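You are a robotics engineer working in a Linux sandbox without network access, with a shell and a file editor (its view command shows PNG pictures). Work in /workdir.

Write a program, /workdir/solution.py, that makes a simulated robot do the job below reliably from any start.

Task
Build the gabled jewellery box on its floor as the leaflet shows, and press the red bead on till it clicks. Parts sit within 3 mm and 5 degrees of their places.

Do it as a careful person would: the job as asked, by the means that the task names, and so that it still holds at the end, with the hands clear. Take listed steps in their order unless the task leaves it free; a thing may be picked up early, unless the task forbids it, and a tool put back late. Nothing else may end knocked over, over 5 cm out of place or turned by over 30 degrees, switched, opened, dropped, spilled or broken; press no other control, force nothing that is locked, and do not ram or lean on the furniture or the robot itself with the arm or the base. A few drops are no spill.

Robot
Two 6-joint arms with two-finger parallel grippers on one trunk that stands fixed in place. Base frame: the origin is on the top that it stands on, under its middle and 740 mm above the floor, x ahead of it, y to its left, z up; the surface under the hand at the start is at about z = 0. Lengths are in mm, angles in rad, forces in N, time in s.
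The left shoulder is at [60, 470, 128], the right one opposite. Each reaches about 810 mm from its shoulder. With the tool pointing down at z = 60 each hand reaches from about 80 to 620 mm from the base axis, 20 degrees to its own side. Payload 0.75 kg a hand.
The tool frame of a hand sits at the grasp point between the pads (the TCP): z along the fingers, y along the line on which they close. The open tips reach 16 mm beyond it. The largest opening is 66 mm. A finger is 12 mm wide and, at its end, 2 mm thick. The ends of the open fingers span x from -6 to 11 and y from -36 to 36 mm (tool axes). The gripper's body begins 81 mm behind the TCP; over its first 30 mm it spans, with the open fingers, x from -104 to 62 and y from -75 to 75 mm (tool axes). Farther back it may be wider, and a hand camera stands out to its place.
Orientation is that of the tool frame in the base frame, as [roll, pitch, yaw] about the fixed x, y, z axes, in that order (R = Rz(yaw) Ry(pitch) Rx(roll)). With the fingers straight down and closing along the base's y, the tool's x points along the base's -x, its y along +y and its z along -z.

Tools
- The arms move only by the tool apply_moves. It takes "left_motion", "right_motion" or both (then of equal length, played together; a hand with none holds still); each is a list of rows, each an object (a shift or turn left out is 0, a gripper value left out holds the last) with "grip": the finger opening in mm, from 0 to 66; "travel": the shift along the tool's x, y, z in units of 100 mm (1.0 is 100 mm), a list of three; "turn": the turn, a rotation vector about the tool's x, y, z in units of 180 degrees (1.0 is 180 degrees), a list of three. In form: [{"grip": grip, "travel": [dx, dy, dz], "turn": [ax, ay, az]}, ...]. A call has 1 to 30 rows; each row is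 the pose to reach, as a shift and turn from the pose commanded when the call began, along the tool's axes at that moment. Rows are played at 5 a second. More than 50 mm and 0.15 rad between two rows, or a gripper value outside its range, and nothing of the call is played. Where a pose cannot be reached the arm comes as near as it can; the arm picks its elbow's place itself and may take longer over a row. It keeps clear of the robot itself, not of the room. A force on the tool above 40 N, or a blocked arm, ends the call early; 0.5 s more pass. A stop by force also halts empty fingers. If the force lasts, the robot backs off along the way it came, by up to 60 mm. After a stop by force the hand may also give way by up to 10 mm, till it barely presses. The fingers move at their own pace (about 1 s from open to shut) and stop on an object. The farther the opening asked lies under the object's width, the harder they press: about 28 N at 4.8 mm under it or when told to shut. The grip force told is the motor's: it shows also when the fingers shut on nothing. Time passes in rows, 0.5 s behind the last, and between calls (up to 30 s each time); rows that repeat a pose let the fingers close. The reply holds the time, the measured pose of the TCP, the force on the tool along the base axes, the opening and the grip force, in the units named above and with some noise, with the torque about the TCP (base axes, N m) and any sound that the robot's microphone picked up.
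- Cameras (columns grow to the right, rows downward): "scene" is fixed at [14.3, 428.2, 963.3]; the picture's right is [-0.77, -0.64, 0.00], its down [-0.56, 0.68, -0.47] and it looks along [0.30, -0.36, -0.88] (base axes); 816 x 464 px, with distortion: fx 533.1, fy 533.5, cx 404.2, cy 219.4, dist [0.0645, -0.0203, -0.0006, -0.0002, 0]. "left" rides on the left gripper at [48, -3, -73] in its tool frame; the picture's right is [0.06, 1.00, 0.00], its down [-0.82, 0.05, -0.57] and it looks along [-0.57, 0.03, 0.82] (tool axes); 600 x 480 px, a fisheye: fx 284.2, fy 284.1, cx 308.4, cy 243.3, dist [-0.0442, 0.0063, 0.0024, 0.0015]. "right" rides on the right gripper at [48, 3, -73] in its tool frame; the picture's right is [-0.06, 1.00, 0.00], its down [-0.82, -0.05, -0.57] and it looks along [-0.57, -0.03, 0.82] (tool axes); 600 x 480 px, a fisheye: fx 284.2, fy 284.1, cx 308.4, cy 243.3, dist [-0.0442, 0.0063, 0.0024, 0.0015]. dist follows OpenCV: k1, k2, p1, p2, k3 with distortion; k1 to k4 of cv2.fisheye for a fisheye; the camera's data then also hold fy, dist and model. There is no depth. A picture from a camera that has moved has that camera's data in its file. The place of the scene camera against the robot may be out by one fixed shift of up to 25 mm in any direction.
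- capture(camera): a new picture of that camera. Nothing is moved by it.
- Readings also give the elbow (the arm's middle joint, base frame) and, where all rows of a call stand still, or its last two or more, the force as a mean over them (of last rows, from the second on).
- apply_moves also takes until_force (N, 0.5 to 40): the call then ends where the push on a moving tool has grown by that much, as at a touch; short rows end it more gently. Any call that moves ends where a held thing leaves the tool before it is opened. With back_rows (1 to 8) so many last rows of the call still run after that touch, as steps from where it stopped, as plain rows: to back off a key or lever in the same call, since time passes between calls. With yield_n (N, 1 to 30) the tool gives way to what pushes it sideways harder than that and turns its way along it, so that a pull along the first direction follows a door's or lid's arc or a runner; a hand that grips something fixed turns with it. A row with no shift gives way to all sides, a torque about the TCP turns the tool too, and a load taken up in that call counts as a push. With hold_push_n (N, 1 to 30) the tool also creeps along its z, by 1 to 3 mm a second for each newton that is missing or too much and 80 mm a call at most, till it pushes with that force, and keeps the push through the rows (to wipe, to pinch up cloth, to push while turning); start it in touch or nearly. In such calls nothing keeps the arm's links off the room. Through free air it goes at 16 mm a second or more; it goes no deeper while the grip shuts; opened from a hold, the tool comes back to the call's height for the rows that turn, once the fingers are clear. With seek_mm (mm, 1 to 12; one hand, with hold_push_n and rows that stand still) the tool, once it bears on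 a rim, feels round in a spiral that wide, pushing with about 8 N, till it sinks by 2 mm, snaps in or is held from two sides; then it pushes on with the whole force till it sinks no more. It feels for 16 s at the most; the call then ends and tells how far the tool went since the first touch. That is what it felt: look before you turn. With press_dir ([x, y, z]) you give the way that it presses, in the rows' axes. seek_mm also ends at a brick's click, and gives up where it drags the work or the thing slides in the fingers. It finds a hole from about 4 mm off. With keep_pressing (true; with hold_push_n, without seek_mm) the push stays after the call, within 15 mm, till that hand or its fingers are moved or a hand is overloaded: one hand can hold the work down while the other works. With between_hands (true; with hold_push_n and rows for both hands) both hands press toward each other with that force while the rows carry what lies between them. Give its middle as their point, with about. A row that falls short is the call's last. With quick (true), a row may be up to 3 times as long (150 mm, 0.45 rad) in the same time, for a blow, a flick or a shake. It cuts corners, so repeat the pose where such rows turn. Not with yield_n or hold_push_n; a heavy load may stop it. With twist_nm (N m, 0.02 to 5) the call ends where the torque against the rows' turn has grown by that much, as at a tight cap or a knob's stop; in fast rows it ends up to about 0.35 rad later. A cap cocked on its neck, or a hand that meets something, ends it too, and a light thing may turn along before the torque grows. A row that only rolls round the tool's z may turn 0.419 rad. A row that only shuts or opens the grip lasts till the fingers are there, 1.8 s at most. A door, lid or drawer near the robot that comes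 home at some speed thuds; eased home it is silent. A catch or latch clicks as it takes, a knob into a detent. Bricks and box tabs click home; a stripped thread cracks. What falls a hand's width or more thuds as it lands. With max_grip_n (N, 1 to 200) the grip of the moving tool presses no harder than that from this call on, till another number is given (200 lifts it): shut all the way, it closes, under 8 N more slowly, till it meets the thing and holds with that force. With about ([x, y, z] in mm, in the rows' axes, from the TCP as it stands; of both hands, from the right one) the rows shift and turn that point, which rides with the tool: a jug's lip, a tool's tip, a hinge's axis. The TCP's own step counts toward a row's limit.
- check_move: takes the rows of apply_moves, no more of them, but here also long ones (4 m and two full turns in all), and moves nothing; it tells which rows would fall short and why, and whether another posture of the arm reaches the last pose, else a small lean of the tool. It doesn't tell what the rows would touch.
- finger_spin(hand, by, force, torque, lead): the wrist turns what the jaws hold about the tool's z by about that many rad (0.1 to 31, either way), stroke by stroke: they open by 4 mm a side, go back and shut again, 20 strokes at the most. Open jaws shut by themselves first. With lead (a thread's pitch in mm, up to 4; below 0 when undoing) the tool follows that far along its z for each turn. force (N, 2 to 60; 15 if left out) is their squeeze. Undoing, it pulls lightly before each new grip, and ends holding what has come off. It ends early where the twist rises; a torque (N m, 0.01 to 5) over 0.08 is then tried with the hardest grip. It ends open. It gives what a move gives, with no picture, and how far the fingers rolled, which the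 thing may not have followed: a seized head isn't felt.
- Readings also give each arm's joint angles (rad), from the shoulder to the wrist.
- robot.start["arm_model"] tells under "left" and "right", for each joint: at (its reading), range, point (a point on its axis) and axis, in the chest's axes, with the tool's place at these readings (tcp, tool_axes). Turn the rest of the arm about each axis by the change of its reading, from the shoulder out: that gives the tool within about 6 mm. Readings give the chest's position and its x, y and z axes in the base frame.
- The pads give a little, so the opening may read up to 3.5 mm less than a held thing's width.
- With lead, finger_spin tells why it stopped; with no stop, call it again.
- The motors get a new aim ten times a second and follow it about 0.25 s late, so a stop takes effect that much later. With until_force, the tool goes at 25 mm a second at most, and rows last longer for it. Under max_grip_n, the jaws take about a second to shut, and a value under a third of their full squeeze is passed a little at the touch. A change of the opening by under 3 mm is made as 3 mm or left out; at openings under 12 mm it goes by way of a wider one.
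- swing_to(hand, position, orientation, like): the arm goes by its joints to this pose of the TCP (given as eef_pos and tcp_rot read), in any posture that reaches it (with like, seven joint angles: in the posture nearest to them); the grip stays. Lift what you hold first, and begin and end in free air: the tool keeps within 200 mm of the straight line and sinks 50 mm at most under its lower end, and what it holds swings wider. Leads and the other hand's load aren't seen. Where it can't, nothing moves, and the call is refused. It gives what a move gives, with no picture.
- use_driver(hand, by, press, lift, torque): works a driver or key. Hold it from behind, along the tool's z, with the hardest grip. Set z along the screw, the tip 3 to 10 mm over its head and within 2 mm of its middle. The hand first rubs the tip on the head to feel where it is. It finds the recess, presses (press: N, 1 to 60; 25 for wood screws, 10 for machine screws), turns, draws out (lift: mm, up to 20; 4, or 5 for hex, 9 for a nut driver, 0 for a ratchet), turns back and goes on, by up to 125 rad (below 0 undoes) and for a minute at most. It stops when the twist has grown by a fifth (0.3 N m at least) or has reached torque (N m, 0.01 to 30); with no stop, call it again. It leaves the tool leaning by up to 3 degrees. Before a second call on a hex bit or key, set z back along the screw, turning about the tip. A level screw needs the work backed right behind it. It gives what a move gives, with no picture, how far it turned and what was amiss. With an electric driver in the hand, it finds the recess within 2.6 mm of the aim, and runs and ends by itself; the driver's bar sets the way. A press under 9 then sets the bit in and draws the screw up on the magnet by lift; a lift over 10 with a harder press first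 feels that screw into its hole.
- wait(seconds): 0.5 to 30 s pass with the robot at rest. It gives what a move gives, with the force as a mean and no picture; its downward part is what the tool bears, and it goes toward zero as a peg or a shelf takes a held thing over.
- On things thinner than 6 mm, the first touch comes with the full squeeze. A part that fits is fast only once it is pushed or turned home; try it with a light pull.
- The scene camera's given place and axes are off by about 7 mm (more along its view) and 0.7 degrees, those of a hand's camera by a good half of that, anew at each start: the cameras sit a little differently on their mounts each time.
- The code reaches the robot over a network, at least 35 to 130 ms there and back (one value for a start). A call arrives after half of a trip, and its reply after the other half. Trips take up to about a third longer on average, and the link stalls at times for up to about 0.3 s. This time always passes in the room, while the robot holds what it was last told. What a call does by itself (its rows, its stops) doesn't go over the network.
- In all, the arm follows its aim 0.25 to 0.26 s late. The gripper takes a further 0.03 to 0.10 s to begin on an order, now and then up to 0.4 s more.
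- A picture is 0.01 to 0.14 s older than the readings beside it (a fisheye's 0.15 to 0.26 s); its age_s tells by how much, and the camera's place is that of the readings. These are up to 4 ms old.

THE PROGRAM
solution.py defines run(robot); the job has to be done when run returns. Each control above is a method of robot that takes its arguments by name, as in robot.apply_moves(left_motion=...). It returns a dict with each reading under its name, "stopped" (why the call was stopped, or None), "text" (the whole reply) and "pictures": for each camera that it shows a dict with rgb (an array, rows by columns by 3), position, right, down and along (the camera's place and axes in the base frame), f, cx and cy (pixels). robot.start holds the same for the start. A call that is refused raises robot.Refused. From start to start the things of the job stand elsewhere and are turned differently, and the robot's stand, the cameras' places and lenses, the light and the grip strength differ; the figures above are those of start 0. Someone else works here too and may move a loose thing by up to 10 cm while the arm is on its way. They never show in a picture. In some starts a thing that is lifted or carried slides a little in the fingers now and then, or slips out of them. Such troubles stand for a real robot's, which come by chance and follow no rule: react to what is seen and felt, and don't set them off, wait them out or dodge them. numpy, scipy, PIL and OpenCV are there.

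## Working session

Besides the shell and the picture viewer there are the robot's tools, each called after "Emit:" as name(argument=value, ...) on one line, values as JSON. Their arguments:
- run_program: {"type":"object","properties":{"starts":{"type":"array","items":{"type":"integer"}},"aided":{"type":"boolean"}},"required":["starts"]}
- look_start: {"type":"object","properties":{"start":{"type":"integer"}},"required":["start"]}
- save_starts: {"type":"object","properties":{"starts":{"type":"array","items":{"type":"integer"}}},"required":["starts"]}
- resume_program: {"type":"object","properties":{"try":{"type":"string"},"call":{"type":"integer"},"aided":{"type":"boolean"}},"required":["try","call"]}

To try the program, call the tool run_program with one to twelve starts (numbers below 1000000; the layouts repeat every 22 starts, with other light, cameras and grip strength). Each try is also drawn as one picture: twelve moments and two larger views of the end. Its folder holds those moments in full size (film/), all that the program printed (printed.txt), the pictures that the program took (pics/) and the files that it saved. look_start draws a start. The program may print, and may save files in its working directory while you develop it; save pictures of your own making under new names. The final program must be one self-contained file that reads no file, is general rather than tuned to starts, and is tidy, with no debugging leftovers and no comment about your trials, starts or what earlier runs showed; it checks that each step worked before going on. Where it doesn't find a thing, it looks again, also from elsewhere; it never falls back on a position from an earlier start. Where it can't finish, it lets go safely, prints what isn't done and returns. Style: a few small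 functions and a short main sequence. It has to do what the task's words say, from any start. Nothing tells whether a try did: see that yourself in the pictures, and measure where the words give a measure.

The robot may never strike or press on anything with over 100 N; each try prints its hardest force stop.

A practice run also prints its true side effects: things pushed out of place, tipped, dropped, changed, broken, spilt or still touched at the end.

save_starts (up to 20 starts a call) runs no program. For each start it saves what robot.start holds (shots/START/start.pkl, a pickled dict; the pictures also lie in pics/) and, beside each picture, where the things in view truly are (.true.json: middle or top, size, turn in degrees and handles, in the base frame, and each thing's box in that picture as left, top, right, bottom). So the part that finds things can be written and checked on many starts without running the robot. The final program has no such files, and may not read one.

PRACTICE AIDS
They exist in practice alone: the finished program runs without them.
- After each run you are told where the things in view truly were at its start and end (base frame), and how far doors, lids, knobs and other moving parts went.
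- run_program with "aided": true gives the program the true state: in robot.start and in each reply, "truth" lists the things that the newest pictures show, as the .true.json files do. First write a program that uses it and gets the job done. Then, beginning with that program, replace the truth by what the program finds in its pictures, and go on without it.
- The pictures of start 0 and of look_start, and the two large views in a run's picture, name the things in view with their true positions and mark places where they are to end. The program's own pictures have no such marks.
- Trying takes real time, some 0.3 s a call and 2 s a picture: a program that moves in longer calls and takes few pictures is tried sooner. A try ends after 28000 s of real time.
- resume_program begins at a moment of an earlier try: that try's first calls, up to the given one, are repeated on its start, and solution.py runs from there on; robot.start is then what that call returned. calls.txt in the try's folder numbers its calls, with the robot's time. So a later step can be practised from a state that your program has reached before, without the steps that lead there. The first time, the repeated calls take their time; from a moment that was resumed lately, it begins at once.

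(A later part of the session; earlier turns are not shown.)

```bash
cd /workdir; sed -n 291,545p src/60_work.py
```

```text
        arm.slide(plan.goal @ plan.grasp.held, 3 * unit((plan.goal @ plan.grasp.held - start @ plan.grasp.held)[:3, 3]) - 4 * Z)
        arm.slide(arm.tool())
        arm.back_off(LIFT * Z)

    def release(self, arm):
        part, arm.load = arm.load, None
        part.T = arm.tool() @ inv(arm.grasp)
        self.unsure.add(part)
        arm.grip(arm.opening)
        arm.back_off(LIFT * way_out(arm.tool()))

    def put_down(self, plan):
        arm = plan.arm
        self.park(self.other(arm))
        self.travel(arm, arm.joints(shifted(plan.goal @ arm.grasp, LIFT * Z)))
        with contextlib.suppress(Lost):
            self.measure(arm)
        arm.slide(shifted(plan.goal @ arm.grasp, 12 * Z))
        arm.slide(shifted(plan.goal @ arm.grasp, -1 * Z))
        self.release(arm)

    def put_aside(self, arm):
        """Puts the held part down where there is room, or else on what lies under it."""
        room = self.room(arm)
        plan = direct_plan([holding(room)], resting_places(arm.load, room), purpose='put down')
        if plan:
            return self.put_down(plan)
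        points = apply(arm.tool(), self.bulk(arm))
        arm.back_off(min((surface(self.without(arm.load), points) - points[:, 2]).max() + 2, 0) * Z)
        self.release(arm)

    # ------------------------------------------------------------ putting in

    def line_up(self, arm, step, entry, aside):
        """Brings the held part to just over its way in."""
        for k in range(10):
            goal = shifted(entry() @ pose(p=aside * X), 3.5 * Z - 0.3 * arm.outward())
            if np.abs(step.misses(arm.load, goal)[:, :2]).max() > 3.5:
                goal = shifted(goal, 7 * Z)
            misses = step.misses(arm.load, goal)
            miss, slack = misses.mean(0), step.slack * (1 + k / 8)
            straight = gap_between(arm.load.T, goal)[1] < 1 + k / 8 and np.ptp(misses, axis=0).max() < 2 * slack
            if straight and np.abs(misses[:, :2]).max() < slack and abs(miss[2]) < 2.5:
                return
            share = 0.7 if norm(miss) < 3 else 1
            arm.come_down(arm.aim_along(share * miss) if straight else arm.aim_for(between(arm.load.T, goal, share) @ arm.grasp))
            self.measure(arm, step, HELD_STILL)

    def enter(self, arm, step, entry, aside):
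        """Tries once to get the held part started in its place; comes up again if it does not go."""
        self.line_up(arm, step, entry, aside)
        free = arm.aim
        arm.sink((step.misses(arm.load, entry())[:, 2].mean() - 5) * Z)
        for k in range(4):
            self.measure(arm, step)
            misses = step.misses(arm.load, entry())
            if misses[:, 2].min() > 2.2:
                return True
            if step.stir and k < 3:
                arm.stir(misses.mean(0) * [1, 1, 0] - 0.7 * arm.outward() - 0.5 * Z, step.stir)
            elif k == 0 and misses[:, 2].min() > 0.8:
                arm.sink(-3 * Z)
            else:
                break
        arm.come_down(free)
        self.measure(arm, step)
        return False

    def put_in(self, plan, step):
        arm, part = plan.arm, plan.part

        def entry():
            return shifted(step.offset() @ plan.goal, step.depth * Z)

        self.park(self.other(arm))
        entered = step.has_entered(part)
        if not entered:
            arm.clicked = self.other(arm).clicked = False
            self.travel(arm, arm.joints(shifted(entry(), HOVER * Z) @ arm.grasp))
        self.watch(arm, part, part.T if entered else shifted(entry(), 4 * Z), plan.goal, step.props())
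        self.measure(arm, step)
        if not entered:
            arm.come_down(arm.aim_for(shifted(entry(), 14 * Z) @ arm.grasp))
            self.measure(arm, step, HELD_STILL)
        goal = step.place(part)
        for k, aside in enumerate(TRIALS[:4] if step.kind == 'bead' else TRIALS):
            if (entered and k == 0 or self.enter(arm, step, entry, aside)) and self.lower(arm, step, goal):
                break
        else:
            arm.setbacks += 2 * (step.kind in STEADY)
            raise Trouble(f'the {step.kind} does not go in')
        self.release(arm)
        if step.kind != 'post' or step.efforts == 1:
            with contextlib.suppress(Lost):
                self.check(step, part, self.look(arm, self.other(arm)))

    def press(self, plan, step):
        """Bears straight down on the bead, harder and harder, till it clicks or the fingertips slip off."""
        arm = plan.arm
        self.park(self.other(arm))
        self.reach_for(plan)
        self.unsure.add(plan.part)
        for force in (3, 6, 10, 14, 18, 22, 25, 28, 31, 33, 35):
            arm.bear(force)
            if arm.clicked or gap_between(arm.tool(), plan.part.T @ plan.grasp.held)[0] > 7:
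                break
        arm.bear(force / 3)
        arm.bear(1)
        arm.back_off(LIFT * Z)
        if arm.clicked:
            self.tick_off(step, plan.part)

    def lower(self, arm, step, goal):
        """Lets a part that has entered down to its seat in stages, and eases it on where it sticks.

        Tells whether it may be let go: a gable whose tab has missed the slot is lifted out instead.
        """
        stuck, stride = 0, 8
        while stuck < 3:
            miss, free = step.misses(arm.load, goal).mean(0), arm.aim
            if miss[2] > -1.3:
                break
            way = np.r_[0.7 * miss[:2], max(miss[2] - 1.5, -stride)] - 0.6 * arm.outward() * (step.kind == 'gable')
            arm.sink(way)
            with contextlib.suppress(Lost):
                self.measure(arm, step)
            left, stride = step.misses(arm.load, goal).mean(0), 16
            if step.kind.endswith('wall') and gap_between(arm.load.T, goal)[1] > 7:
                raise Trouble(f'the {step.kind} catches on its way down')
            if left[2] - miss[2] < -0.35 * way[2] and left[2] < -1.3:
                stuck, stride = stuck + 1, 6
                if way[2] < -8:
                    arm.play([(free + arm.aim) / 2])
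                arm.stir(left * [1, 1, 0], 4)
                with contextlib.suppress(Lost):
                    self.measure(arm, step)
        if step.kind != 'gable' or step.misses(arm.load, goal)[:, 2].min() > -3.5:
            return True
        arm.back_off((step.depth + 5) * Z)
        self.measure(arm, step)
        return False

    def check(self, step, part, views):
        """Takes a step as done if the views show its part seated, and the bead only if it has clicked."""
        goal = step.place(part)
        part.T = shifted(goal, max(part.T[2, 3] - goal[2, 3] - 3, 0) * Z)
        self.locate(part, views, own_frame(part), (2, 2, 3, 0.03, 0.03, 0.05), step.props())
        if step.kind == 'post':
            part.T = as_grooved(views, part, self.without(part))
        distance, degrees = gap_between(part.T, step.place(part))
        silent = step.kind == 'bead' and not any(arm.clicked for arm in self.arms)
        if silent or max(distance / 2.4, degrees / 4) > 1 + step.misfits / 20:
            step.misfits += 1
            return
        if step.kind in PLAY:
            part.T = goal
            fit(views, self.parts, {part: (goal, np.array(PLAY[step.kind]) * [2, 2, 1, 1, 1, 1])}, (5, 3), self.fixed)
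        self.tick_off(step, part)

    def tick_off(self, step, part):
        step.part, step.seat = part, part.T
        self.fixed.append(part)
        self.unsure.discard(part)

    # ------------------------------------------------------------ what to do next

    def plan(self, step, parts):
        """The plainest and easiest plan for one of a step's parts, or for the one that is held."""
        arms = sorted(self.arms, key=lambda arm: arm is not self.holder())
        planner = plans_from_hand if self.holder() else plans_from_rest
        for plans in zip(*[planner([Room(arm, self.without(part)) for arm in arms], part, step) for part in parts]):
            if any(plans):
                return min(filter(None, plans), key=lambda plan: plan.cost)
        arms[0].setbacks += 2
        raise Lost(parts[0], 'is out of reach')

    def carry_out(self, plan, step):
        if plan.purpose == 'drag':
            return self.drag(plan)
        if plan.purpose == 'press':
            return self.press(plan, step)
        if not plan.arm.load:
            self.take(plan, step)
        if plan.purpose == 'hold':
            self.unsure.add(plan.part)
        elif plan.purpose == 'seat':
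            self.put_in(plan, step)
        else:
            self.put_down(plan)

    def make_sure(self, part, step):
        """Has a close look at a part whose pose is in doubt."""
        if self.holder():
            self.examine(self.holder(), step)
        elif step.is_over(part, 6, 5):
            self.check(step, part, self.views_of(part))
            self.unsure.discard(part)
        else:
            self.inspect(part)

    def work_on(self, step):
        """Does the next thing that a step needs. A part that lies within the box comes before its like."""
        arm = self.holder()
        parts = [arm.load] if arm else [part for part in self.parts if part.kind == step.kind and part not in self.fixed]
        parts = [part for part in parts if (np.abs(part.points()[:, :2]) < (60, 100)).all(1).any()] or parts
        doubtful = [part for part in parts if part in self.unsure]
        if arm and arm.setbacks > 5:
            self.put_aside(arm)
        elif doubtful:
            self.make_sure(doubtful[0], step)
        elif not arm and step.kind in self.missing() and (step.searches < 3 or not parts):
            step.searches += 1
            self.find_missing(self.survey())
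        else:
            self.carry_out(self.plan(step, parts), step)

    def recover(self, trouble, step):
        """Notes what a trouble has put in doubt, and gets the hands clear."""
        arm = self.holder()
        if arm:
            arm.grip(0)
            arm.load.T, arm.setbacks = arm.tool() @ inv(arm.grasp), arm.setbacks + 1
            self.unsure.add(arm.load)
            if arm.gap < EMPTY:
                self.dropped(arm, step)
        elif isinstance(trouble, Lost) and trouble.part in self.unsure:
            self.parts.remove(trouble.part)
        elif isinstance(trouble, Lost):
            self.unsure.add(trouble.part)
        for arm in self.arms:
            inside = arm.load and step.has_entered(arm.load)
            if not inside and self.room(arm).clearance_at(arm.q, self.bulk(arm)) < 15:
                with contextlib.suppress(Trouble):
                    arm.back_off(HOVER * (Z if arm.load else way_out(arm.tool())))

    def dropped(self, arm, step):
        """A part that has left the fingers is looked for in its place if it was over that, else everywhere."""
        part, arm.load = arm.load, None
        if step.is_over(part, 6, 5):
            part.T = step.place(part)
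        else:
            self.parts.remove(part)

    def clear_away(self):
        """Lets go of what is still held, and takes both hands away from the box."""
        with contextlib.suppress(Trouble):
            if self.holder():
                self.put_aside(self.holder())
        for arm in self.arms * 2:
            with contextlib.suppress(Trouble):
                self.park(arm)
```

```bash
cd /workdir; cat dev/lg; cat dev/hook.py; cat dev/x_drop2.py; ls runs/046_start16 | head -30; ls runs/046_start16 | wc -l; cat runs/046_start16/printed.txt | head -60
```

```text
#!/bin/bash
# lg RUN [from-step [to-step]]: compact log
f=$(ls -d /workdir/runs/${1%/} /workdir/runs/${1%/}* 2>/dev/null | head -1)/log.txt
awk -v a=${2:-0} -v b=${3:-99} '/ STEP /{k=$4} k>=a && k<=b' $f | grep -v -E "${SKIP:-grip|watch|slide}" | sed -E 's/^ *([0-9]+) +[0-9]+ +/\1 /; s/ (long |short )?[a-z]+ q/ q/; s/OFF //' | cut -c1-${W:-150}


# ================================================================ development hooks
import pickle, time, os, sys, traceback
np.set_printoptions(precision=2, suppress=True, linewidth=220)
DEV = dict(n=0, t=0, k=0, log=[]); TRUTH = []
LOG = open('log.txt', 'w')
def say(*a):
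    print('%4d %5.0f' % (DEV['n'], DEV['t']), *a, file=LOG, flush=True)
def fmt(x, d=1): return '[' + ' '.join('%.*f' % (d, v) for v in x) + ']'
def dpose(A, B):
    """B against A in world axes"""
    return fmt(B[:3, 3] - A[:3, 3]) + fmt(np.degrees(Rotation.from_matrix(B[:3, :3] @ A[:3, :3].T).as_rotvec()))
class Spy:
    def __init__(s, robot): s._r = robot; s.start = robot.start; s.Refused = robot.Refused
    def __getattr__(s, name):
        f = getattr(s._r, name)
        def call(**kw):
            try: r = f(**kw)
            except Exception as e:
                say('REFUSED', name, e); raise
            DEV['n'] += 1; DEV['t'] = r.get('t', DEV['t'])
            extra = [l for l in r['text'].split('\n') if not any(l.startswith(p) for p in ('t:', 'left_', 'right_', 'chest'))]
            if name != 'capture' and (r['stopped'] or any(w in l for l in extra for w in ('reach', 'sound', 'heard', 'click', 'thud', 'left the', 'short', 'touch', 'slid', 'push'))): say('   >>', name, r['stopped'], ' | '.join(extra)[:400])
            if r.get('truth'): DEV['truth'] = r['truth']; TRUTH.append((DEV['n'], r['truth']))
            return r
        return call
def wrap(cls, name, after=None, before=None):
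    f = getattr(cls, name)
    def g(*a, **k):
        b = before(*a, **k) if before else None
        r = f(*a, **k)
        if after: after(r, b, *a, **k)
        return r
    setattr(cls, name, g)
def keep(tag, views, parts):
    DEV['k'] += 1
    rec = dict(tag=tag, n=DEV['n'], parts=[(p.kind, p.T) for p in parts], views=[dict(rgb=cv2.imencode('.png', v.rgb.astype(np.uint8))[1], focus=v.focus, centre=v.centre, lens=v.lens, T=v.T, expected=v.expected, spread=v.spread, size=v.size, side=v.arm.side, q=v.q,
          hands=[(h.shape is PALM, h.T) for h in v.hands], edges={k: v.edges[k] for k in ('found', 'good', 'owner') if k in v.edges} if hasattr(v, 'edges') else {}) for v in views])
    return rec
_locate = Workshop.locate
def locate(self, part, views, frame, spread, supports={}):
    T0 = part.T; before = [(p.kind, p.T) for p in self.parts]; q = -1
    try:
        q = _locate(self, part, views, frame, spread, supports); return q
    finally:
        rec = keep('locate', views, self.parts); rec.update(part=self.parts.index(part), before=before, frame=frame, spread=spread, supports=[self.parts.index(p) for p in supports], props=list(supports.values()), fixed=[self.parts.index(p) for p in self.fixed])
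        pickle.dump(rec, open('v%03d.pkl' % DEV['k'], 'wb'))
        step = DEV.get('step'); G = step.goals[gap_between(part.T, step.goals)[1].argmin()] if step else part.T
        near = step and step.kind == part.kind and norm((G - part.T)[:2, 3]) < 40
        say('  v%03d %s q%.2f' % (DEV['k'], part.kind, q), 'd%.1f/%.1f' % gap_between(T0, part.T), ('OFF ' + fmt(-step.misses(part, step.offset() @ G).mean(0) - step.depth * Z) + dpose(G, part.T).split(']')[1] + ']') if near else '', ' '.join('%.2f/%.1f' % (v.match, gap_between(v.expected, v.T)[0]) for v in views))
Workshop.locate = locate
def _slid(r, b, arm, T, *a, **k): say('    slide', arm.side[0], 'miss', dpose(T, arm.tool()), 'F', fmt(arm.force, 0), 'gap %.1f' % arm.gap)
def _shifted(r, b, arm, way, *a, **k): say('    shift', arm.side[0], fmt(way), 'miss', dpose(shifted(b, way), arm.tool()), 'F', fmt(arm.force, 0))
wrap(Arm, 'follow', lambda r, b, arm, P, *a: _slid(r, b, arm, P[-1])); wrap(Arm, 'stir', lambda r, b, arm, d, rad: say('    stir', fmt(d), 'F', fmt(arm.force, 0))); wrap(Arm, 'sink', lambda r, b, arm, d: say('    sink', fmt(d), 'F', fmt(arm.force, 0)))
wrap(Arm, 'grip', lambda r, b, arm, o: say('    grip', arm.side[0], o, 'gap %.1f' % arm.gap, 'moved', dpose(b, arm.tool())), lambda arm, o: arm.tool())
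def _describe(T):
    z = T[:3, 2]; return 'az%.0f t%.0f' % (np.degrees(np.arctan2(z[1], z[0])), np.degrees(np.arccos(min(1, -z[2]))))
def _plan(self, p, step):
    g = p.grasp
    say('PLAN', p.purpose, p.part.kind, p.arm.side, 'from', 'hand' if p.arm.load else 'OTHER' if self.holder() else fmt(p.part.middle(), 0) + ' ' + _describe(p.part.T @ g.start), 'pad', fmt(apply(g.held, PAD[None])[0], 0), 'SCOOP %.0f' % gap_between(g.start, g.held)[1] if g.opening == SCOOP else '',
        '' if p.goal is None else '-> ' + fmt(new_part(p.part.kind, p.goal).middle(), 0) + ' ' + _describe(p.goal @ g.held), 'cost %.2f' % p.cost, 'cpu %.0f' % time.process_time())
wrap(Workshop, 'carry_out', None, _plan)
wrap(Workshop, 'examine', lambda r, b, self, arm, step: say('EXAMINED pad', fmt(apply(arm.grasp, PAD[None])[0], 0), 'change %.1f/%.1f' % gap_between(b @ pose(p=PAD), arm.grasp @ pose(p=PAD))), lambda self, arm, step: arm.grasp)
wrap(Workshop, 'watch', lambda r, b, self, arm, *a: say('  watch', fmt(self.other(arm).camera()[:3, 3], 0), _describe(self.other(arm).tool())))
def _found(r, b, self, views):
    pickle.dump(dict(keep('survey', views, self.parts), truth=TRUTH[-14:], fixed=[self.parts.index(p) for p in self.fixed], before=[(p.kind, p.T) for p in b]), open('survey%03d.pkl' % DEV['k'], 'wb'))
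    say('found', DEV['k'], ' '.join('%s%s%s' % (p.kind, fmt(p.middle(), 0), fmt(p.T[2, :3])) for p in self.parts if p not in b), 'missing', self.missing(), 'cpu %.0f' % time.process_time())
wrap(Arm, 'bear', lambda r, b, arm, f: say('    bear', f, 'F', fmt(arm.force, 0), 'moved', dpose(b, arm.tool()), 'gap %.1f' % arm.gap, arm.clicked), lambda arm, f: arm.tool())
_search = search
def search(kind, evidence, spots):
    part, q = _search(kind, evidence, spots)
    if len(evidence.views) < 5:
        pickle.dump(dict(keep('inspect', evidence.views, evidence.parts + [part]), part=len(evidence.parts), truth=TRUTH[-3:]), open('v%03d.pkl' % DEV['k'], 'wb'))
        say('  v%03d INSPECT' % DEV['k'], kind, 'q%.2f' % q, fmt(part.middle()), 'up', fmt(part.T[2, :3], 2), 'gain', fmt([evidence.gain(new_part(kind, part.T @ T)) for T in [pose(), *TWINS.get(kind, ())]], 0), 'cpu %.0f' % time.process_time())
    return part, q
wrap(Workshop, 'find_missing', _found, lambda self, views: list(self.parts))
def _stop(t):
    if STOP and not 'left the tool' in str(t): raise RuntimeError(t)
wrap(Workshop, 'recover', None, lambda self, t, step: (say('TROUBLE', repr(t)[:100], ' <- '.join(f.name for f in traceback.extract_tb(t.__traceback__)[::-1] if f.name not in ('g', 'build', 'work_on')), fmt(self.arms[0].tool()[:3, 3], 0), fmt(self.arms[1].tool()[:3, 3], 0)), _stop(t)))
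def snapshot(shop, steps, k, name=None):
    ix = lambda p: None if p not in shop.parts else shop.parts.index(p)
    pickle.dump(dict(n=DEV['n'], k=k, parts=[(p.kind, p.T) for p in shop.parts], fixed=[ix(p) for p in shop.fixed], steps=[ix(s.part) for s in steps], seats=[s.seat for s in steps], unsure=[ix(p) for p in shop.unsure if p in shop.parts],
                     arms=[{a: ix(v) if a == 'load' else v for a, v in arm.__dict__.items() if a != 'robot'} for arm in shop.arms]), open(name or 'state%02d.pkl' % k, 'wb'))
    if not name: say('STEP', k, steps[k].kind if k < len(steps) else 'end')
def restore(robot, path):
    s = pickle.load(open(path, 'rb')); shop = Workshop.__new__(Workshop); shop.arms = []
    shop.parts = [new_part(*p) for p in s['parts']]; shop.fixed = [shop.parts[i] for i in s['fixed']]; shop.strays = set()
    shop.unsure = {shop.parts[i] for i in s['unsure']} if 'unsure' in s else {p for p in shop.parts if p not in shop.fixed and p.kind in ('insert', 'panel', 'beam', 'bead')}
    for d in s['arms']:
        arm = Arm.__new__(Arm); arm.__dict__.update(dict(clicked=False, pushing=False, opening=66, setbacks=0, bias=0, tries=[]), **d); arm.robot = robot; arm.mirror = np.array([-arm.sign, 1, 1, -arm.sign, 1, -arm.sign]); shop.arms.append(arm)
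        arm.load = None if arm.load is None else shop.parts[arm.load]
    steps = instructions()
    for step, i in zip(steps, s['steps']): step.part = None if i is None else shop.parts[i]
    for k, step in enumerate(steps): step.seat = s['seats'][k] if 'seats' in s else step.part and step.part.T
    DEV['n'] = s['n']
    return shop, steps
class Enough(Exception): pass
def _work(self, step):
    k = DEV['steps'].index(step)
    if k >= LAST: snapshot(self, DEV['steps'], k); raise Enough
    if DEV.get('step') is not step: snapshot(self, DEV['steps'], k); DEV['step'] = step
    elif step.efforts > 3: snapshot(self, DEV['steps'], k, 'act%04d.pkl' % DEV['n'])
    if step.efforts > MOST: raise Enough
wrap(Workshop, 'work_on', None, _work)
wrap(Workshop, 'calibrate', lambda views, b, self: say('calibrated', ['%.2f' % v.match for v in views], 'cpu %.0f' % time.process_time()))
_build, _run = build, run
def build(shop, steps):
    DEV['steps'] = steps; _build(shop, steps); snapshot(shop, steps, len(steps))
def failed(e): say(' <- '.join('%s:%d' % (f.name, f.lineno) for f in traceback.extract_tb(e.__traceback__)[::-1]), repr(e)); print('FAILED', DEV['n'], repr(e))
def run(robot):
    robot = Spy(robot)
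    try:
        if RESUME: build(*restore(robot, RESUME))
        else: _run(robot)
        print('calls', DEV['n'], DEV['t'])
    except Exception as e: failed(e)

# ---- practice: whole job, but some parts are let fall at a random point of their real route
_travel = Workshop.travel
def travel(self, arm, q):
    k = DEV['steps'].index(DEV['step']) if DEV.get('step') else -1
    if 'drops' not in DEV and arm.load:
        rng = DEV['rng'] = np.random.default_rng(SEED + int(abs(arm.robot.start['right_eef_pos'][0]) * 10))
        DEV['drops'] = [int(rng.choice(group)) for group in DROPS]; say('will drop', DEV['drops'])
    if not (arm.load and k in DEV['drops']): return _travel(self, arm, q)
    DEV['drops'].remove(k)
    route = self.route(arm, q)
    if route is None: raise Trouble('no way')
    stops = [arm.q] + route
    qs = np.concatenate([np.linspace(a, b, 21)[1:] for a, b in zip(stops, stops[1:])]); P = arm.tool(qs)[:, :3, 3]
    s = np.r_[0, np.cumsum(norm(np.diff(P, axis=0), axis=1))]; i = int(np.searchsorted(s, DEV['rng'].uniform(0.1, 0.85) * s[-1]))
    for w in route[:i // 20]: arm.swing(w)
    arm.swing(qs[i]); arm.load.T = arm.tool() @ inv(arm.grasp)
    say('DROP', arm.load.kind, 'at', fmt(arm.load.middle(), 0), 'of', len(route), 'swings, length %.0f' % s[-1]); print('drop', arm.load.kind, end='; ')
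    arm.grip(40); raise Trouble('left the tool (practice)')
Workshop.travel = travel
act0109.pkl
act0144.pkl
act0269.pkl
act0282.pkl
act0290.pkl
act0296.pkl
act0338.pkl
act0415.pkl
act0703.pkl
act0712.pkl
act0719.pkl
act0731.pkl
act0740.pkl
act0832.pkl
act0876.pkl
act0887.pkl
act1136.pkl
act1322.pkl
act1332.pkl
act1341.pkl
act1544.pkl
act1551.pkl
act1562.pkl
act1573.pkl
act1637.pkl
act1650.pkl
act1697.pkl
act1711.pkl
act1721.pkl
act1735.pkl
328
drop post; post: left the tool (practice)
post: the post is not where it was
post: the post is not where it was
drop long wall; long wall: left the tool (practice)
drop short wall; short wall: left the tool (practice)
drop insert; insert: left the tool (practice)
drop gable; gable: left the tool (practice)
drop panel; panel: left the tool (practice)
panel: the panel does not go in
panel: the panel is not where it was
panel: the panel is not where it was
panel: the panel is not where it was
FAILED 1882 Enough()
```

```bash
cd /workdir; SKIP="grip|slide|shift|bear|watch" W=150 dev/lg 046_start16 4 9
```

```text
349 STEP 4 long wall
349 PLAN seat long wall right from [-75 -205 50] az90 t40 pad [0 0 60]  -> [41 0 66] az90 t40 cost 0.03 cpu 231
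354 v042 q0.88 d0.1/0.4  0.61/0.1
360 DROP long wall at [18 -62 177] of 3 swings, length 286
361 >> apply_moves None right joints allow a turn about the tool's z of: [4.189, -1.745] | heard: thud
361 TROUBLE Trouble('left the tool (practice)') travel <- put_in <- carry_out [-90 556 271] [18 -63 208]
403 found 43 long wall[18 -58 65][-0.0 0.0 1.0] missing [] cpu 273
415 v044 INSPECT q0.82 [17.4 -57.2 65.5] up [-0.00 0.00 1.00] gain [5029] cpu 287
415 PLAN seat long wall right from [17 -57 66] az-90 t20 pad [0 0 60]  -> [41 0 66] az90 t20 cost 0.79 cpu 287
420 v045 q0.88 d0.1/0.0  0.74/0.4
430 v046 q0.83 d5.9/1.1 [-1.1 -2.8 30.5][-0.4 -0.8 -0.6] 0.75/0.3 0.76/0.5
434 v047 q0.67 d0.7/0.2 [1.8 2.5 17.6][0.3 -0.5 -0.4] 0.76/0.2 0.71/0.5
438 v048 q0.79 d0.6/0.4 [-0.6 -0.6 3.6][0.4 -0.2 -0.5] 0.76/0.3 0.76/0.6
442 v049 q0.79 d0.5/0.3 [-0.3 -1.1 2.5][0.4 -0.0 -0.5] 0.77/0.4 0.75/0.5
446 v050 q0.82 d0.2/0.2 [-1.3 -0.2 3.4][0.5 0.1 -0.5] 0.77/0.3 0.77/0.5
450 v051 q0.78 d0.2/0.1 [0.6 -0.3 3.8][0.6 0.2 -0.5] 0.76/0.3 0.73/0.5
454 v052 q0.81 d2.0/0.5 [-0.4 -0.0 1.7][0.1 0.0 -0.4] 0.78/0.5 0.76/0.4
455 sink [-0.0 -0.0 -6.7] F [1 1 2]
458 v053 q0.80 d1.0/0.5 [0.1 -0.2 -5.3][0.7 0.1 -0.4] 0.77/0.4 0.73/0.5
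459 sink [-0.2 0.2 -8.0] F [1 2 2]
462 v054 q0.76 d0.4/0.2 [-0.3 -0.9 -14.3][0.7 0.3 -0.5] 0.74/0.5 0.71/0.4
463 sink [0.1 0.7 -16.0] F [1 1 2]
466 v055 q0.86 d0.6/0.4 [0.4 -0.9 -30.0][1.1 0.2 -0.9] 0.72/0.3 0.68/0.6
467 sink [-0.5 0.6 -16.0] F [-0 2 3]
470 v056 q0.87 d0.3/0.5 [0.7 0.5 -44.6][0.9 0.6 -1.1] 0.71/0.4 0.66/0.5
471 sink [-0.5 -0.3 -16.0] F [0 1 2]
474 v057 q0.87 d1.5/0.3 [-0.2 0.6 -60.3][0.9 0.7 -1.2] 0.79/0.4 0.67/0.5
475 sink [-0.0 -0.3 -16.0] F [0 -1 6]
478 v058 q0.80 d0.7/0.5 [-0.3 -0.2 -75.8][1.2 0.4 -1.0] 0.79/1.6 0.71/0.9
483 v059 q0.92 d0.4/0.2 [0.4 -0.2 -76.4][0.0 -0.1 -1.0] 0.78/0.4 0.73/0.7
483 STEP 5 long wall
483 PLAN seat long wall right from [-133 -205 50] az90 t5 pad [0 0 60]  -> [-41 0 66] az90 t5 cost 0.03 cpu 297
488 v060 q0.93 d0.2/0.2  0.83/0.2
499 v061 q0.88 d2.9/0.8 [1.1 0.7 25.7][0.7 -0.2 -0.9] 0.79/0.5 0.78/0.5
503 v062 q0.85 d0.2/0.2 [1.7 3.6 20.3][0.6 -0.5 -0.6] 0.79/0.4 0.80/0.5
507 v063 q0.79 d0.3/0.2 [-0.4 -1.4 7.7][-0.4 0.1 -0.6] 0.78/0.4 0.77/0.7
511 v064 q0.83 d0.3/0.1 [-0.3 0.4 3.1][-0.2 0.1 -0.7] 0.77/0.3 0.80/0.7
512 sink [-0.0 -0.0 -8.1] F [2 1 2]
515 v065 q0.83 d0.2/0.1 [0.2 0.6 -3.7][-0.2 -0.1 -0.8] 0.75/0.3 0.81/0.8
516 sink [-0.2 -0.4 -8.0] F [0 2 3]
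519 v066 q0.84 d0.3/0.3 [0.3 -0.1 -11.9][-0.1 -0.3 -0.9] 0.77/0.4 0.80/0.6
520 sink [-0.2 0.1 -16.0] F [0 1 2]
523 v067 q0.82 d0.1/0.2 [-0.0 -1.2 -28.2][-0.2 -0.2 -1.1] 0.74/0.5 0.80/0.5
524 sink [0.1 0.9 -16.0] F [-0 0 2]
527 v068 q0.86 d0.4/0.3 [0.4 0.1 -44.2][-0.1 -0.0 -1.2] 0.75/0.2 0.81/0.5
528 sink [-0.4 -0.1 -16.0] F [0 1 3]
531 v069 q0.86 d0.4/0.4 [0.1 -1.5 -58.9][-0.0 0.1 -1.0] 0.76/1.3 0.80/0.5
532 sink [-0.1 1.0 -16.0] F [1 1 3]
535 v070 q0.79 d0.2/0.2 [0.4 -0.7 -75.5][-0.0 0.1 -1.0] 0.71/0.7 0.79/0.6
540 v071 q0.78 d0.4/0.4 [0.4 0.1 -76.3][0.1 -0.1 -0.9] 0.75/0.5 0.80/0.5
540 STEP 6 short wall
540 PLAN seat short wall right from [-75 -352 50] az90 t15 pad [0 0 60]  -> [0 80 66] az-0 t15 cost 1.33 cpu 308
546 v072 q0.57 d0.3/0.2  0.56/0.3
556 v073 q0.68 d0.7/0.6 [-0.9 1.2 28.7][-0.2 0.2 -0.4] 0.80/0.4 0.80/0.7
560 v074 q0.67 d0.4/0.2 [-2.8 3.1 3.0][-0.9 0.1 0.3] 0.72/1.1 0.81/0.8
564 v075 q0.63 d0.3/0.1 [-0.7 -1.3 5.0][-0.8 0.1 0.4] 0.73/0.7 0.79/0.7
568 v076 q0.65 d0.4/0.1 [-0.2 0.1 5.8][-0.6 -0.0 0.5] 0.74/0.9 0.78/0.8
572 v077 q0.67 d0.2/0.0 [0.8 0.4 4.3][-0.5 -0.0 0.4] 0.76/0.8 0.80/0.7
576 v078 q0.69 d0.3/0.1 [-1.1 -0.6 0.3][-0.9 0.0 0.3] 0.73/0.8 0.78/0.8
580 v079 q0.63 d0.2/0.2 [0.1 0.7 8.8][-0.5 -0.1 0.5] 0.75/0.7 0.79/0.7
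584 v080 q0.69 d0.2/0.2 [-1.3 -2.0 0.0][-0.9 0.3 0.3] 0.73/0.8 0.78/0.7
588 v081 q0.65 d0.4/0.2 [0.5 1.2 9.2][-0.3 -0.0 0.6] 0.77/0.9 0.78/0.6
592 v082 q0.69 d0.4/0.1 [-0.7 -1.1 -0.2][-0.6 0.0 0.2] 0.72/0.7 0.79/0.6
596 v083 q0.62 d0.1/0.2 [1.5 -0.1 5.9][-0.3 0.1 0.4] 0.76/0.6 0.79/0.7
600 v084 q0.66 d0.2/0.2 [0.9 -0.5 1.0][-0.8 0.2 0.1] 0.73/0.7 0.79/0.6
601 sink [-0.0 -0.0 -6.0] F [5 11 2]
604 v085 q0.75 d0.2/0.2 [0.8 -0.7 -5.8][-0.8 0.2 0.1] 0.73/0.9 0.79/0.5
605 sink [-0.6 0.7 -8.0] F [6 13 2]
608 v086 q0.75 d0.4/0.1 [0.7 -0.7 -14.4][-0.8 0.2 -0.0] 0.71/1.0 0.79/0.7
609 sink [-0.5 0.7 -16.0] F [6 13 2]
612 v087 q0.74 d0.5/0.2 [0.0 -1.5 -30.9][-0.7 0.1 -0.5] 0.68/1.2 0.77/0.8
613 sink [-0.2 1.3 -16.0] F [4 10 1]
616 v088 q0.76 d0.1/0.1 [0.3 -0.7 -44.1][-0.3 0.1 -0.7] 0.69/0.9 0.77/0.7
617 sink [-0.3 0.6 -16.0] F [3 7 1]
620 v089 q0.65 d0.8/0.3 [0.7 -0.2 -56.2][0.3 -0.1 -0.9] 0.63/0.9 0.78/0.7
621 sink [-0.7 0.1 -16.0] F [2 4 1]
624 v090 q0.68 d0.9/0.4 [2.1 -0.2 -68.4][0.6 -0.4 -1.0] 0.63/0.6 0.79/0.7
625 sink [-1.7 -0.0 -9.1] F [2 2 2]
628 v091 q0.73 d0.3/0.3 [1.9 -0.4 -75.7][0.7 -0.3 -1.0] 0.64/0.4 0.79/0.9
633 v092 q0.81 d0.6/1.4 [-0.5 -0.5 -76.3][-0.1 0.4 -1.8] 0.66/1.0 0.78/0.7
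633 STEP 7 short wall
633 PLAN seat short wall right from [-133 -352 50] az-90 t25 pad [0 0 60]  -> [0 -80 66] az-0 t25 cost 1.09 cpu 325
638 v093 q0.72 d0.9/0.6  0.68/0.4
643 DROP short wall at [-64 -250 125] of 1 swings, length 297
644 TROUBLE Trouble('left the tool (practice)') travel <- put_in <- carry_out [-90 556 270] [-62 -250 157]
692 found 94 short wall[-31 -233 36][-1.0 0.0 0.3] missing [] cpu 357
703 v095 INSPECT q0.61 [-32.1 -233.8 36.8] up [-0.97 0.01 0.23] gain [15916 14255] cpu 370
703 PLAN hold short wall right from [-32 -234 37] az90 t48 pad [0 -34 6] SCOOP 42  cost 6.73 cpu 374
708 v096 q0.75 d1.8/1.6  0.69/0.6
719 v097 q0.86 d7.7/11.8  0.77/0.4 0.82/1.5
719 EXAMINED pad [-0 -31 4] change 4.4/11.8
719 PLAN hold short wall left from OTHER pad [0 0 15]   cost 1.15 cpu 380
726 v098 q0.90 d0.8/0.4  0.73/1.8
740 v099 q0.72 d2.9/4.1  0.71/0.4 0.76/0.7
740 EXAMINED pad [1 -1 14] change 2.5/4.1
740 PLAN seat short wall right from OTHER pad [0 0 60]  -> [0 -80 66] az180 t10 cost 0.42 cpu 384
746 v100 q0.69 d2.8/0.4  0.65/0.5
758 v101 q0.64 d5.2/0.6 [5.0 1.6 20.9][-0.4 0.1 0.0] 0.73/2.5 0.68/3.2
762 v102 q0.63 d0.5/0.6 [-0.7 1.1 22.9][1.0 -0.2 -0.8] 0.70/3.3 0.67/3.3
766 v103 q0.60 d0.6/0.4 [0.1 -0.6 5.2][0.1 -0.5 -0.6] 0.72/3.3 0.66/3.3
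767 sink [-0.0 -0.0 -10.2] F [1 1 2]
770 v104 q0.54 d0.5/0.2 [0.3 -0.4 -4.8][0.0 -0.7 -0.8] 0.68/3.1 0.60/2.4
771 sink [-0.3 0.4 -8.0] F [0 1 2]
774 v105 q0.60 d0.6/0.3 [0.7 -0.4 -14.8][0.2 -0.7 -0.7] 0.69/3.3 0.59/2.2
775 sink [-0.5 0.4 -16.0] F [-1 1 3]
778 v106 q0.49 d1.2/0.8 [2.0 -0.4 -28.8][0.3 -1.7 -0.9] 0.68/3.2 0.60/2.2
779 sink [-1.5 0.5 -16.0] F [1 2 4]
782 v107 q0.64 d0.8/0.6 [1.2 -1.3 -44.8][0.2 -1.3 -1.2] 0.67/3.2 0.56/2.6
783 sink [-0.7 1.1 -16.0] F [0 1 2]
786 v108 q0.37 d0.7/0.6 [1.7 -0.4 -61.6][-0.2 -1.7 -1.2] 0.63/2.9 0.59/3.2
787 sink [-1.3 0.8 -15.9] F [2 2 8]
790 v109 q0.41 d1.2/0.8 [-0.5 0.3 -75.5][0.1 -1.1 -1.2] 0.69/3.0 0.64/3.1
795 v110 q0.88 d0.6/0.6 [-0.4 0.3 -76.0][0.4 -0.3 -0.9] 0.75/3.3 0.68/3.1
795 STEP 8 insert
809 v111 INSPECT q0.70 [41.7 -226.1 37.9] up [0.00 -0.00 1.00] gain [39119] cpu 414
821 v112 INSPECT q0.68 [41.7 -226.2 37.9] up [-0.00 0.00 1.00] gain [37599] cpu 433
821 PLAN seat insert right from [42 -226 38] az97 t5 pad [0 0 42]  -> [0 0 54] az90 t5 cost 0.14 cpu 433
825 v113 q0.93 d0.2/0.3  0.84/2.4
830 DROP insert at [3 -190 149] of 2 swings, length 291
831 >> apply_moves None right joints allow a turn about the tool's z of: [4.189, -1.92] | heard: thud
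831 TROUBLE Trouble('left the tool (practice)') travel <- put_in <- carry_out [-91 555 270] [2 -188 174]
876 found 114 insert[2 -190 38][-0.0 0.0 1.0] missing [] cpu 479
887 v115 INSPECT q0.69 [1.4 -190.3 37.9] up [-0.00 0.00 1.00] gain [34024] cpu 499
887 PLAN seat insert right from [1 -190 38] az99 t5 pad [0 0 42]  -> [0 0 54] az90 t5 cost 0.14 cpu 499
891 v116 q0.92 d0.4/0.2  0.83/2.6
901 v117 q0.78 d1.3/0.3 [1.2 0.4 28.6][-0.4 -0.4 -0.4] 0.85/2.5 0.72/3.4
905 v118 q0.83 d0.4/0.1 [-0.6 3.4 15.4][0.2 0.1 -0.6] 0.84/2.4 0.76/3.3
909 v119 q0.83 d0.3/0.1 [-0.5 0.7 7.9][-0.1 0.2 -0.8] 0.83/2.4 0.76/3.4
913 v120 q0.83 d0.3/0.1 [-0.9 -0.9 5.4][0.2 -0.0 -0.9] 0.82/2.7 0.78/3.4
917 v121 q0.81 d0.2/0.1 [-0.2 0.5 7.1][0.5 -0.2 -0.9] 0.82/2.6 0.76/3.3
921 v122 q0.82 d0.2/0.1 [-0.5 -1.6 2.6][0.2 0.0 -0.9] 0.82/2.8 0.77/3.4
925 v123 q0.80 d0.1/0.1 [0.5 -1.1 4.9][0.3 -0.1 -0.9] 0.82/2.9 0.75/3.2
926 sink [-0.0 -0.0 -9.9] F [0 0 2]
929 v124 q0.83 d0.3/0.1 [1.3 -0.5 -3.8][0.4 -0.2 -1.1] 0.84/2.9 0.77/3.3
930 sink [-0.9 0.4 -8.0] F [-0 2 2]
933 v125 q0.85 d0.4/0.1 [1.6 -0.3 -12.1][0.4 -0.1 -1.1] 0.83/2.8 0.80/3.3
934 sink [-1.1 0.2 -16.0] F [0 2 3]
937 v126 q0.82 d0.4/0.1 [1.2 -1.1 -28.2][0.4 -0.3 -1.2] 0.81/2.8 0.77/3.3
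938 sink [-0.9 0.8 -16.0] F [1 1 2]
941 v127 q0.69 d0.4/0.3 [1.2 -0.7 -44.4][0.7 -0.2 -1.6] 0.64/2.6 0.77/3.3
942 sink [-0.9 0.5 -16.0] F [1 1 2]
945 v128 q0.39 d1.5/0.1 [1.0 0.7 -61.8][0.6 -0.3 -1.8] 0.31/2.0 0.71/3.3
946 sink [-0.8 -0.5 -16.0] F [2 2 2]
949 v129 q0.25 d0.9/0.2 [0.0 1.9 -77.3][0.7 -0.1 -1.9] 0.20/2.3 0.67/3.4
950 sink [-0.1 -1.3 -7.2] F [2 3 4]
953 v130 q-1.00 d0.0/0.0 [-0.3 2.0 -82.7][0.9 -0.4 -2.0] 0.12/2.6 0.70/3.4
958 v131 q0.47 d1.4/1.0 [-0.8 -1.1 -83.0][-0.1 0.2 -1.4] 0.54/3.3 0.76/3.4
958 STEP 9 frame
971 v132 INSPECT q0.75 [72.8 241.5 24.3] up [0.00 0.00 1.00] gain [91550] cpu 536
971 PLAN seat frame left from [73 242 24] az-90 t40 pad [0 0 19]  -> [0 0 116] az-90 t40 cost 0.03 cpu 536
976 v133 q0.92 d0.9/0.3  0.88/1.2
986 v134 q0.62 d1.1/0.2 [-2.2 -2.2 25.4][0.3 -0.2 -0.9] 0.54/2.6 0.63/1.9
990 v135 q0.60 d0.2/0.1 [4.5 -1.0 19.7][-0.6 -0.3 0.3] 0.54/2.6 0.63/1.8
994 v136 q0.59 d0.4/0.1 [-0.4 0.3 11.4][-0.7 -0.3 0.1] 0.51/2.6 0.63/1.7
998 v137 q0.61 d0.1/0.0 [1.1 -0.2 4.5][-0.1 0.0 -0.1] 0.51/2.4 0.67/1.8
1002 v138 q0.64 d0.2/0.0 [-0.9 0.6 1.3][-0.1 0.0 -0.1] 0.51/2.5 0.70/1.9
1003 sink [-0.0 -0.0 -6.3] F [-1 -0 3]
1006 v139 q0.59 d0.3/1.0 [-1.5 -0.1 -1.9][0.6 0.5 -0.2] 0.43/2.5 0.70/1.9
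1007 stir [1.2 0.7 -0.5] F [-0 2 2]
1010 v140 q0.60 d0.4/1.9 [-1.4 0.6 -4.6][2.4 0.5 -0.3] 0.46/2.6 0.69/1.9
1011 stir [1.1 0.0 -0.5] F [1 0 1]
1014 v141 q0.62 d0.7/2.7 [-0.7 0.6 -8.4][0.1 0.1 -0.3] 0.49/2.8 0.68/1.7
1019 v142 q0.76 d0.2/0.0 [-0.1 -0.1 -8.0][0.0 0.0 -0.2] 0.78/2.0 0.71/2.9
```

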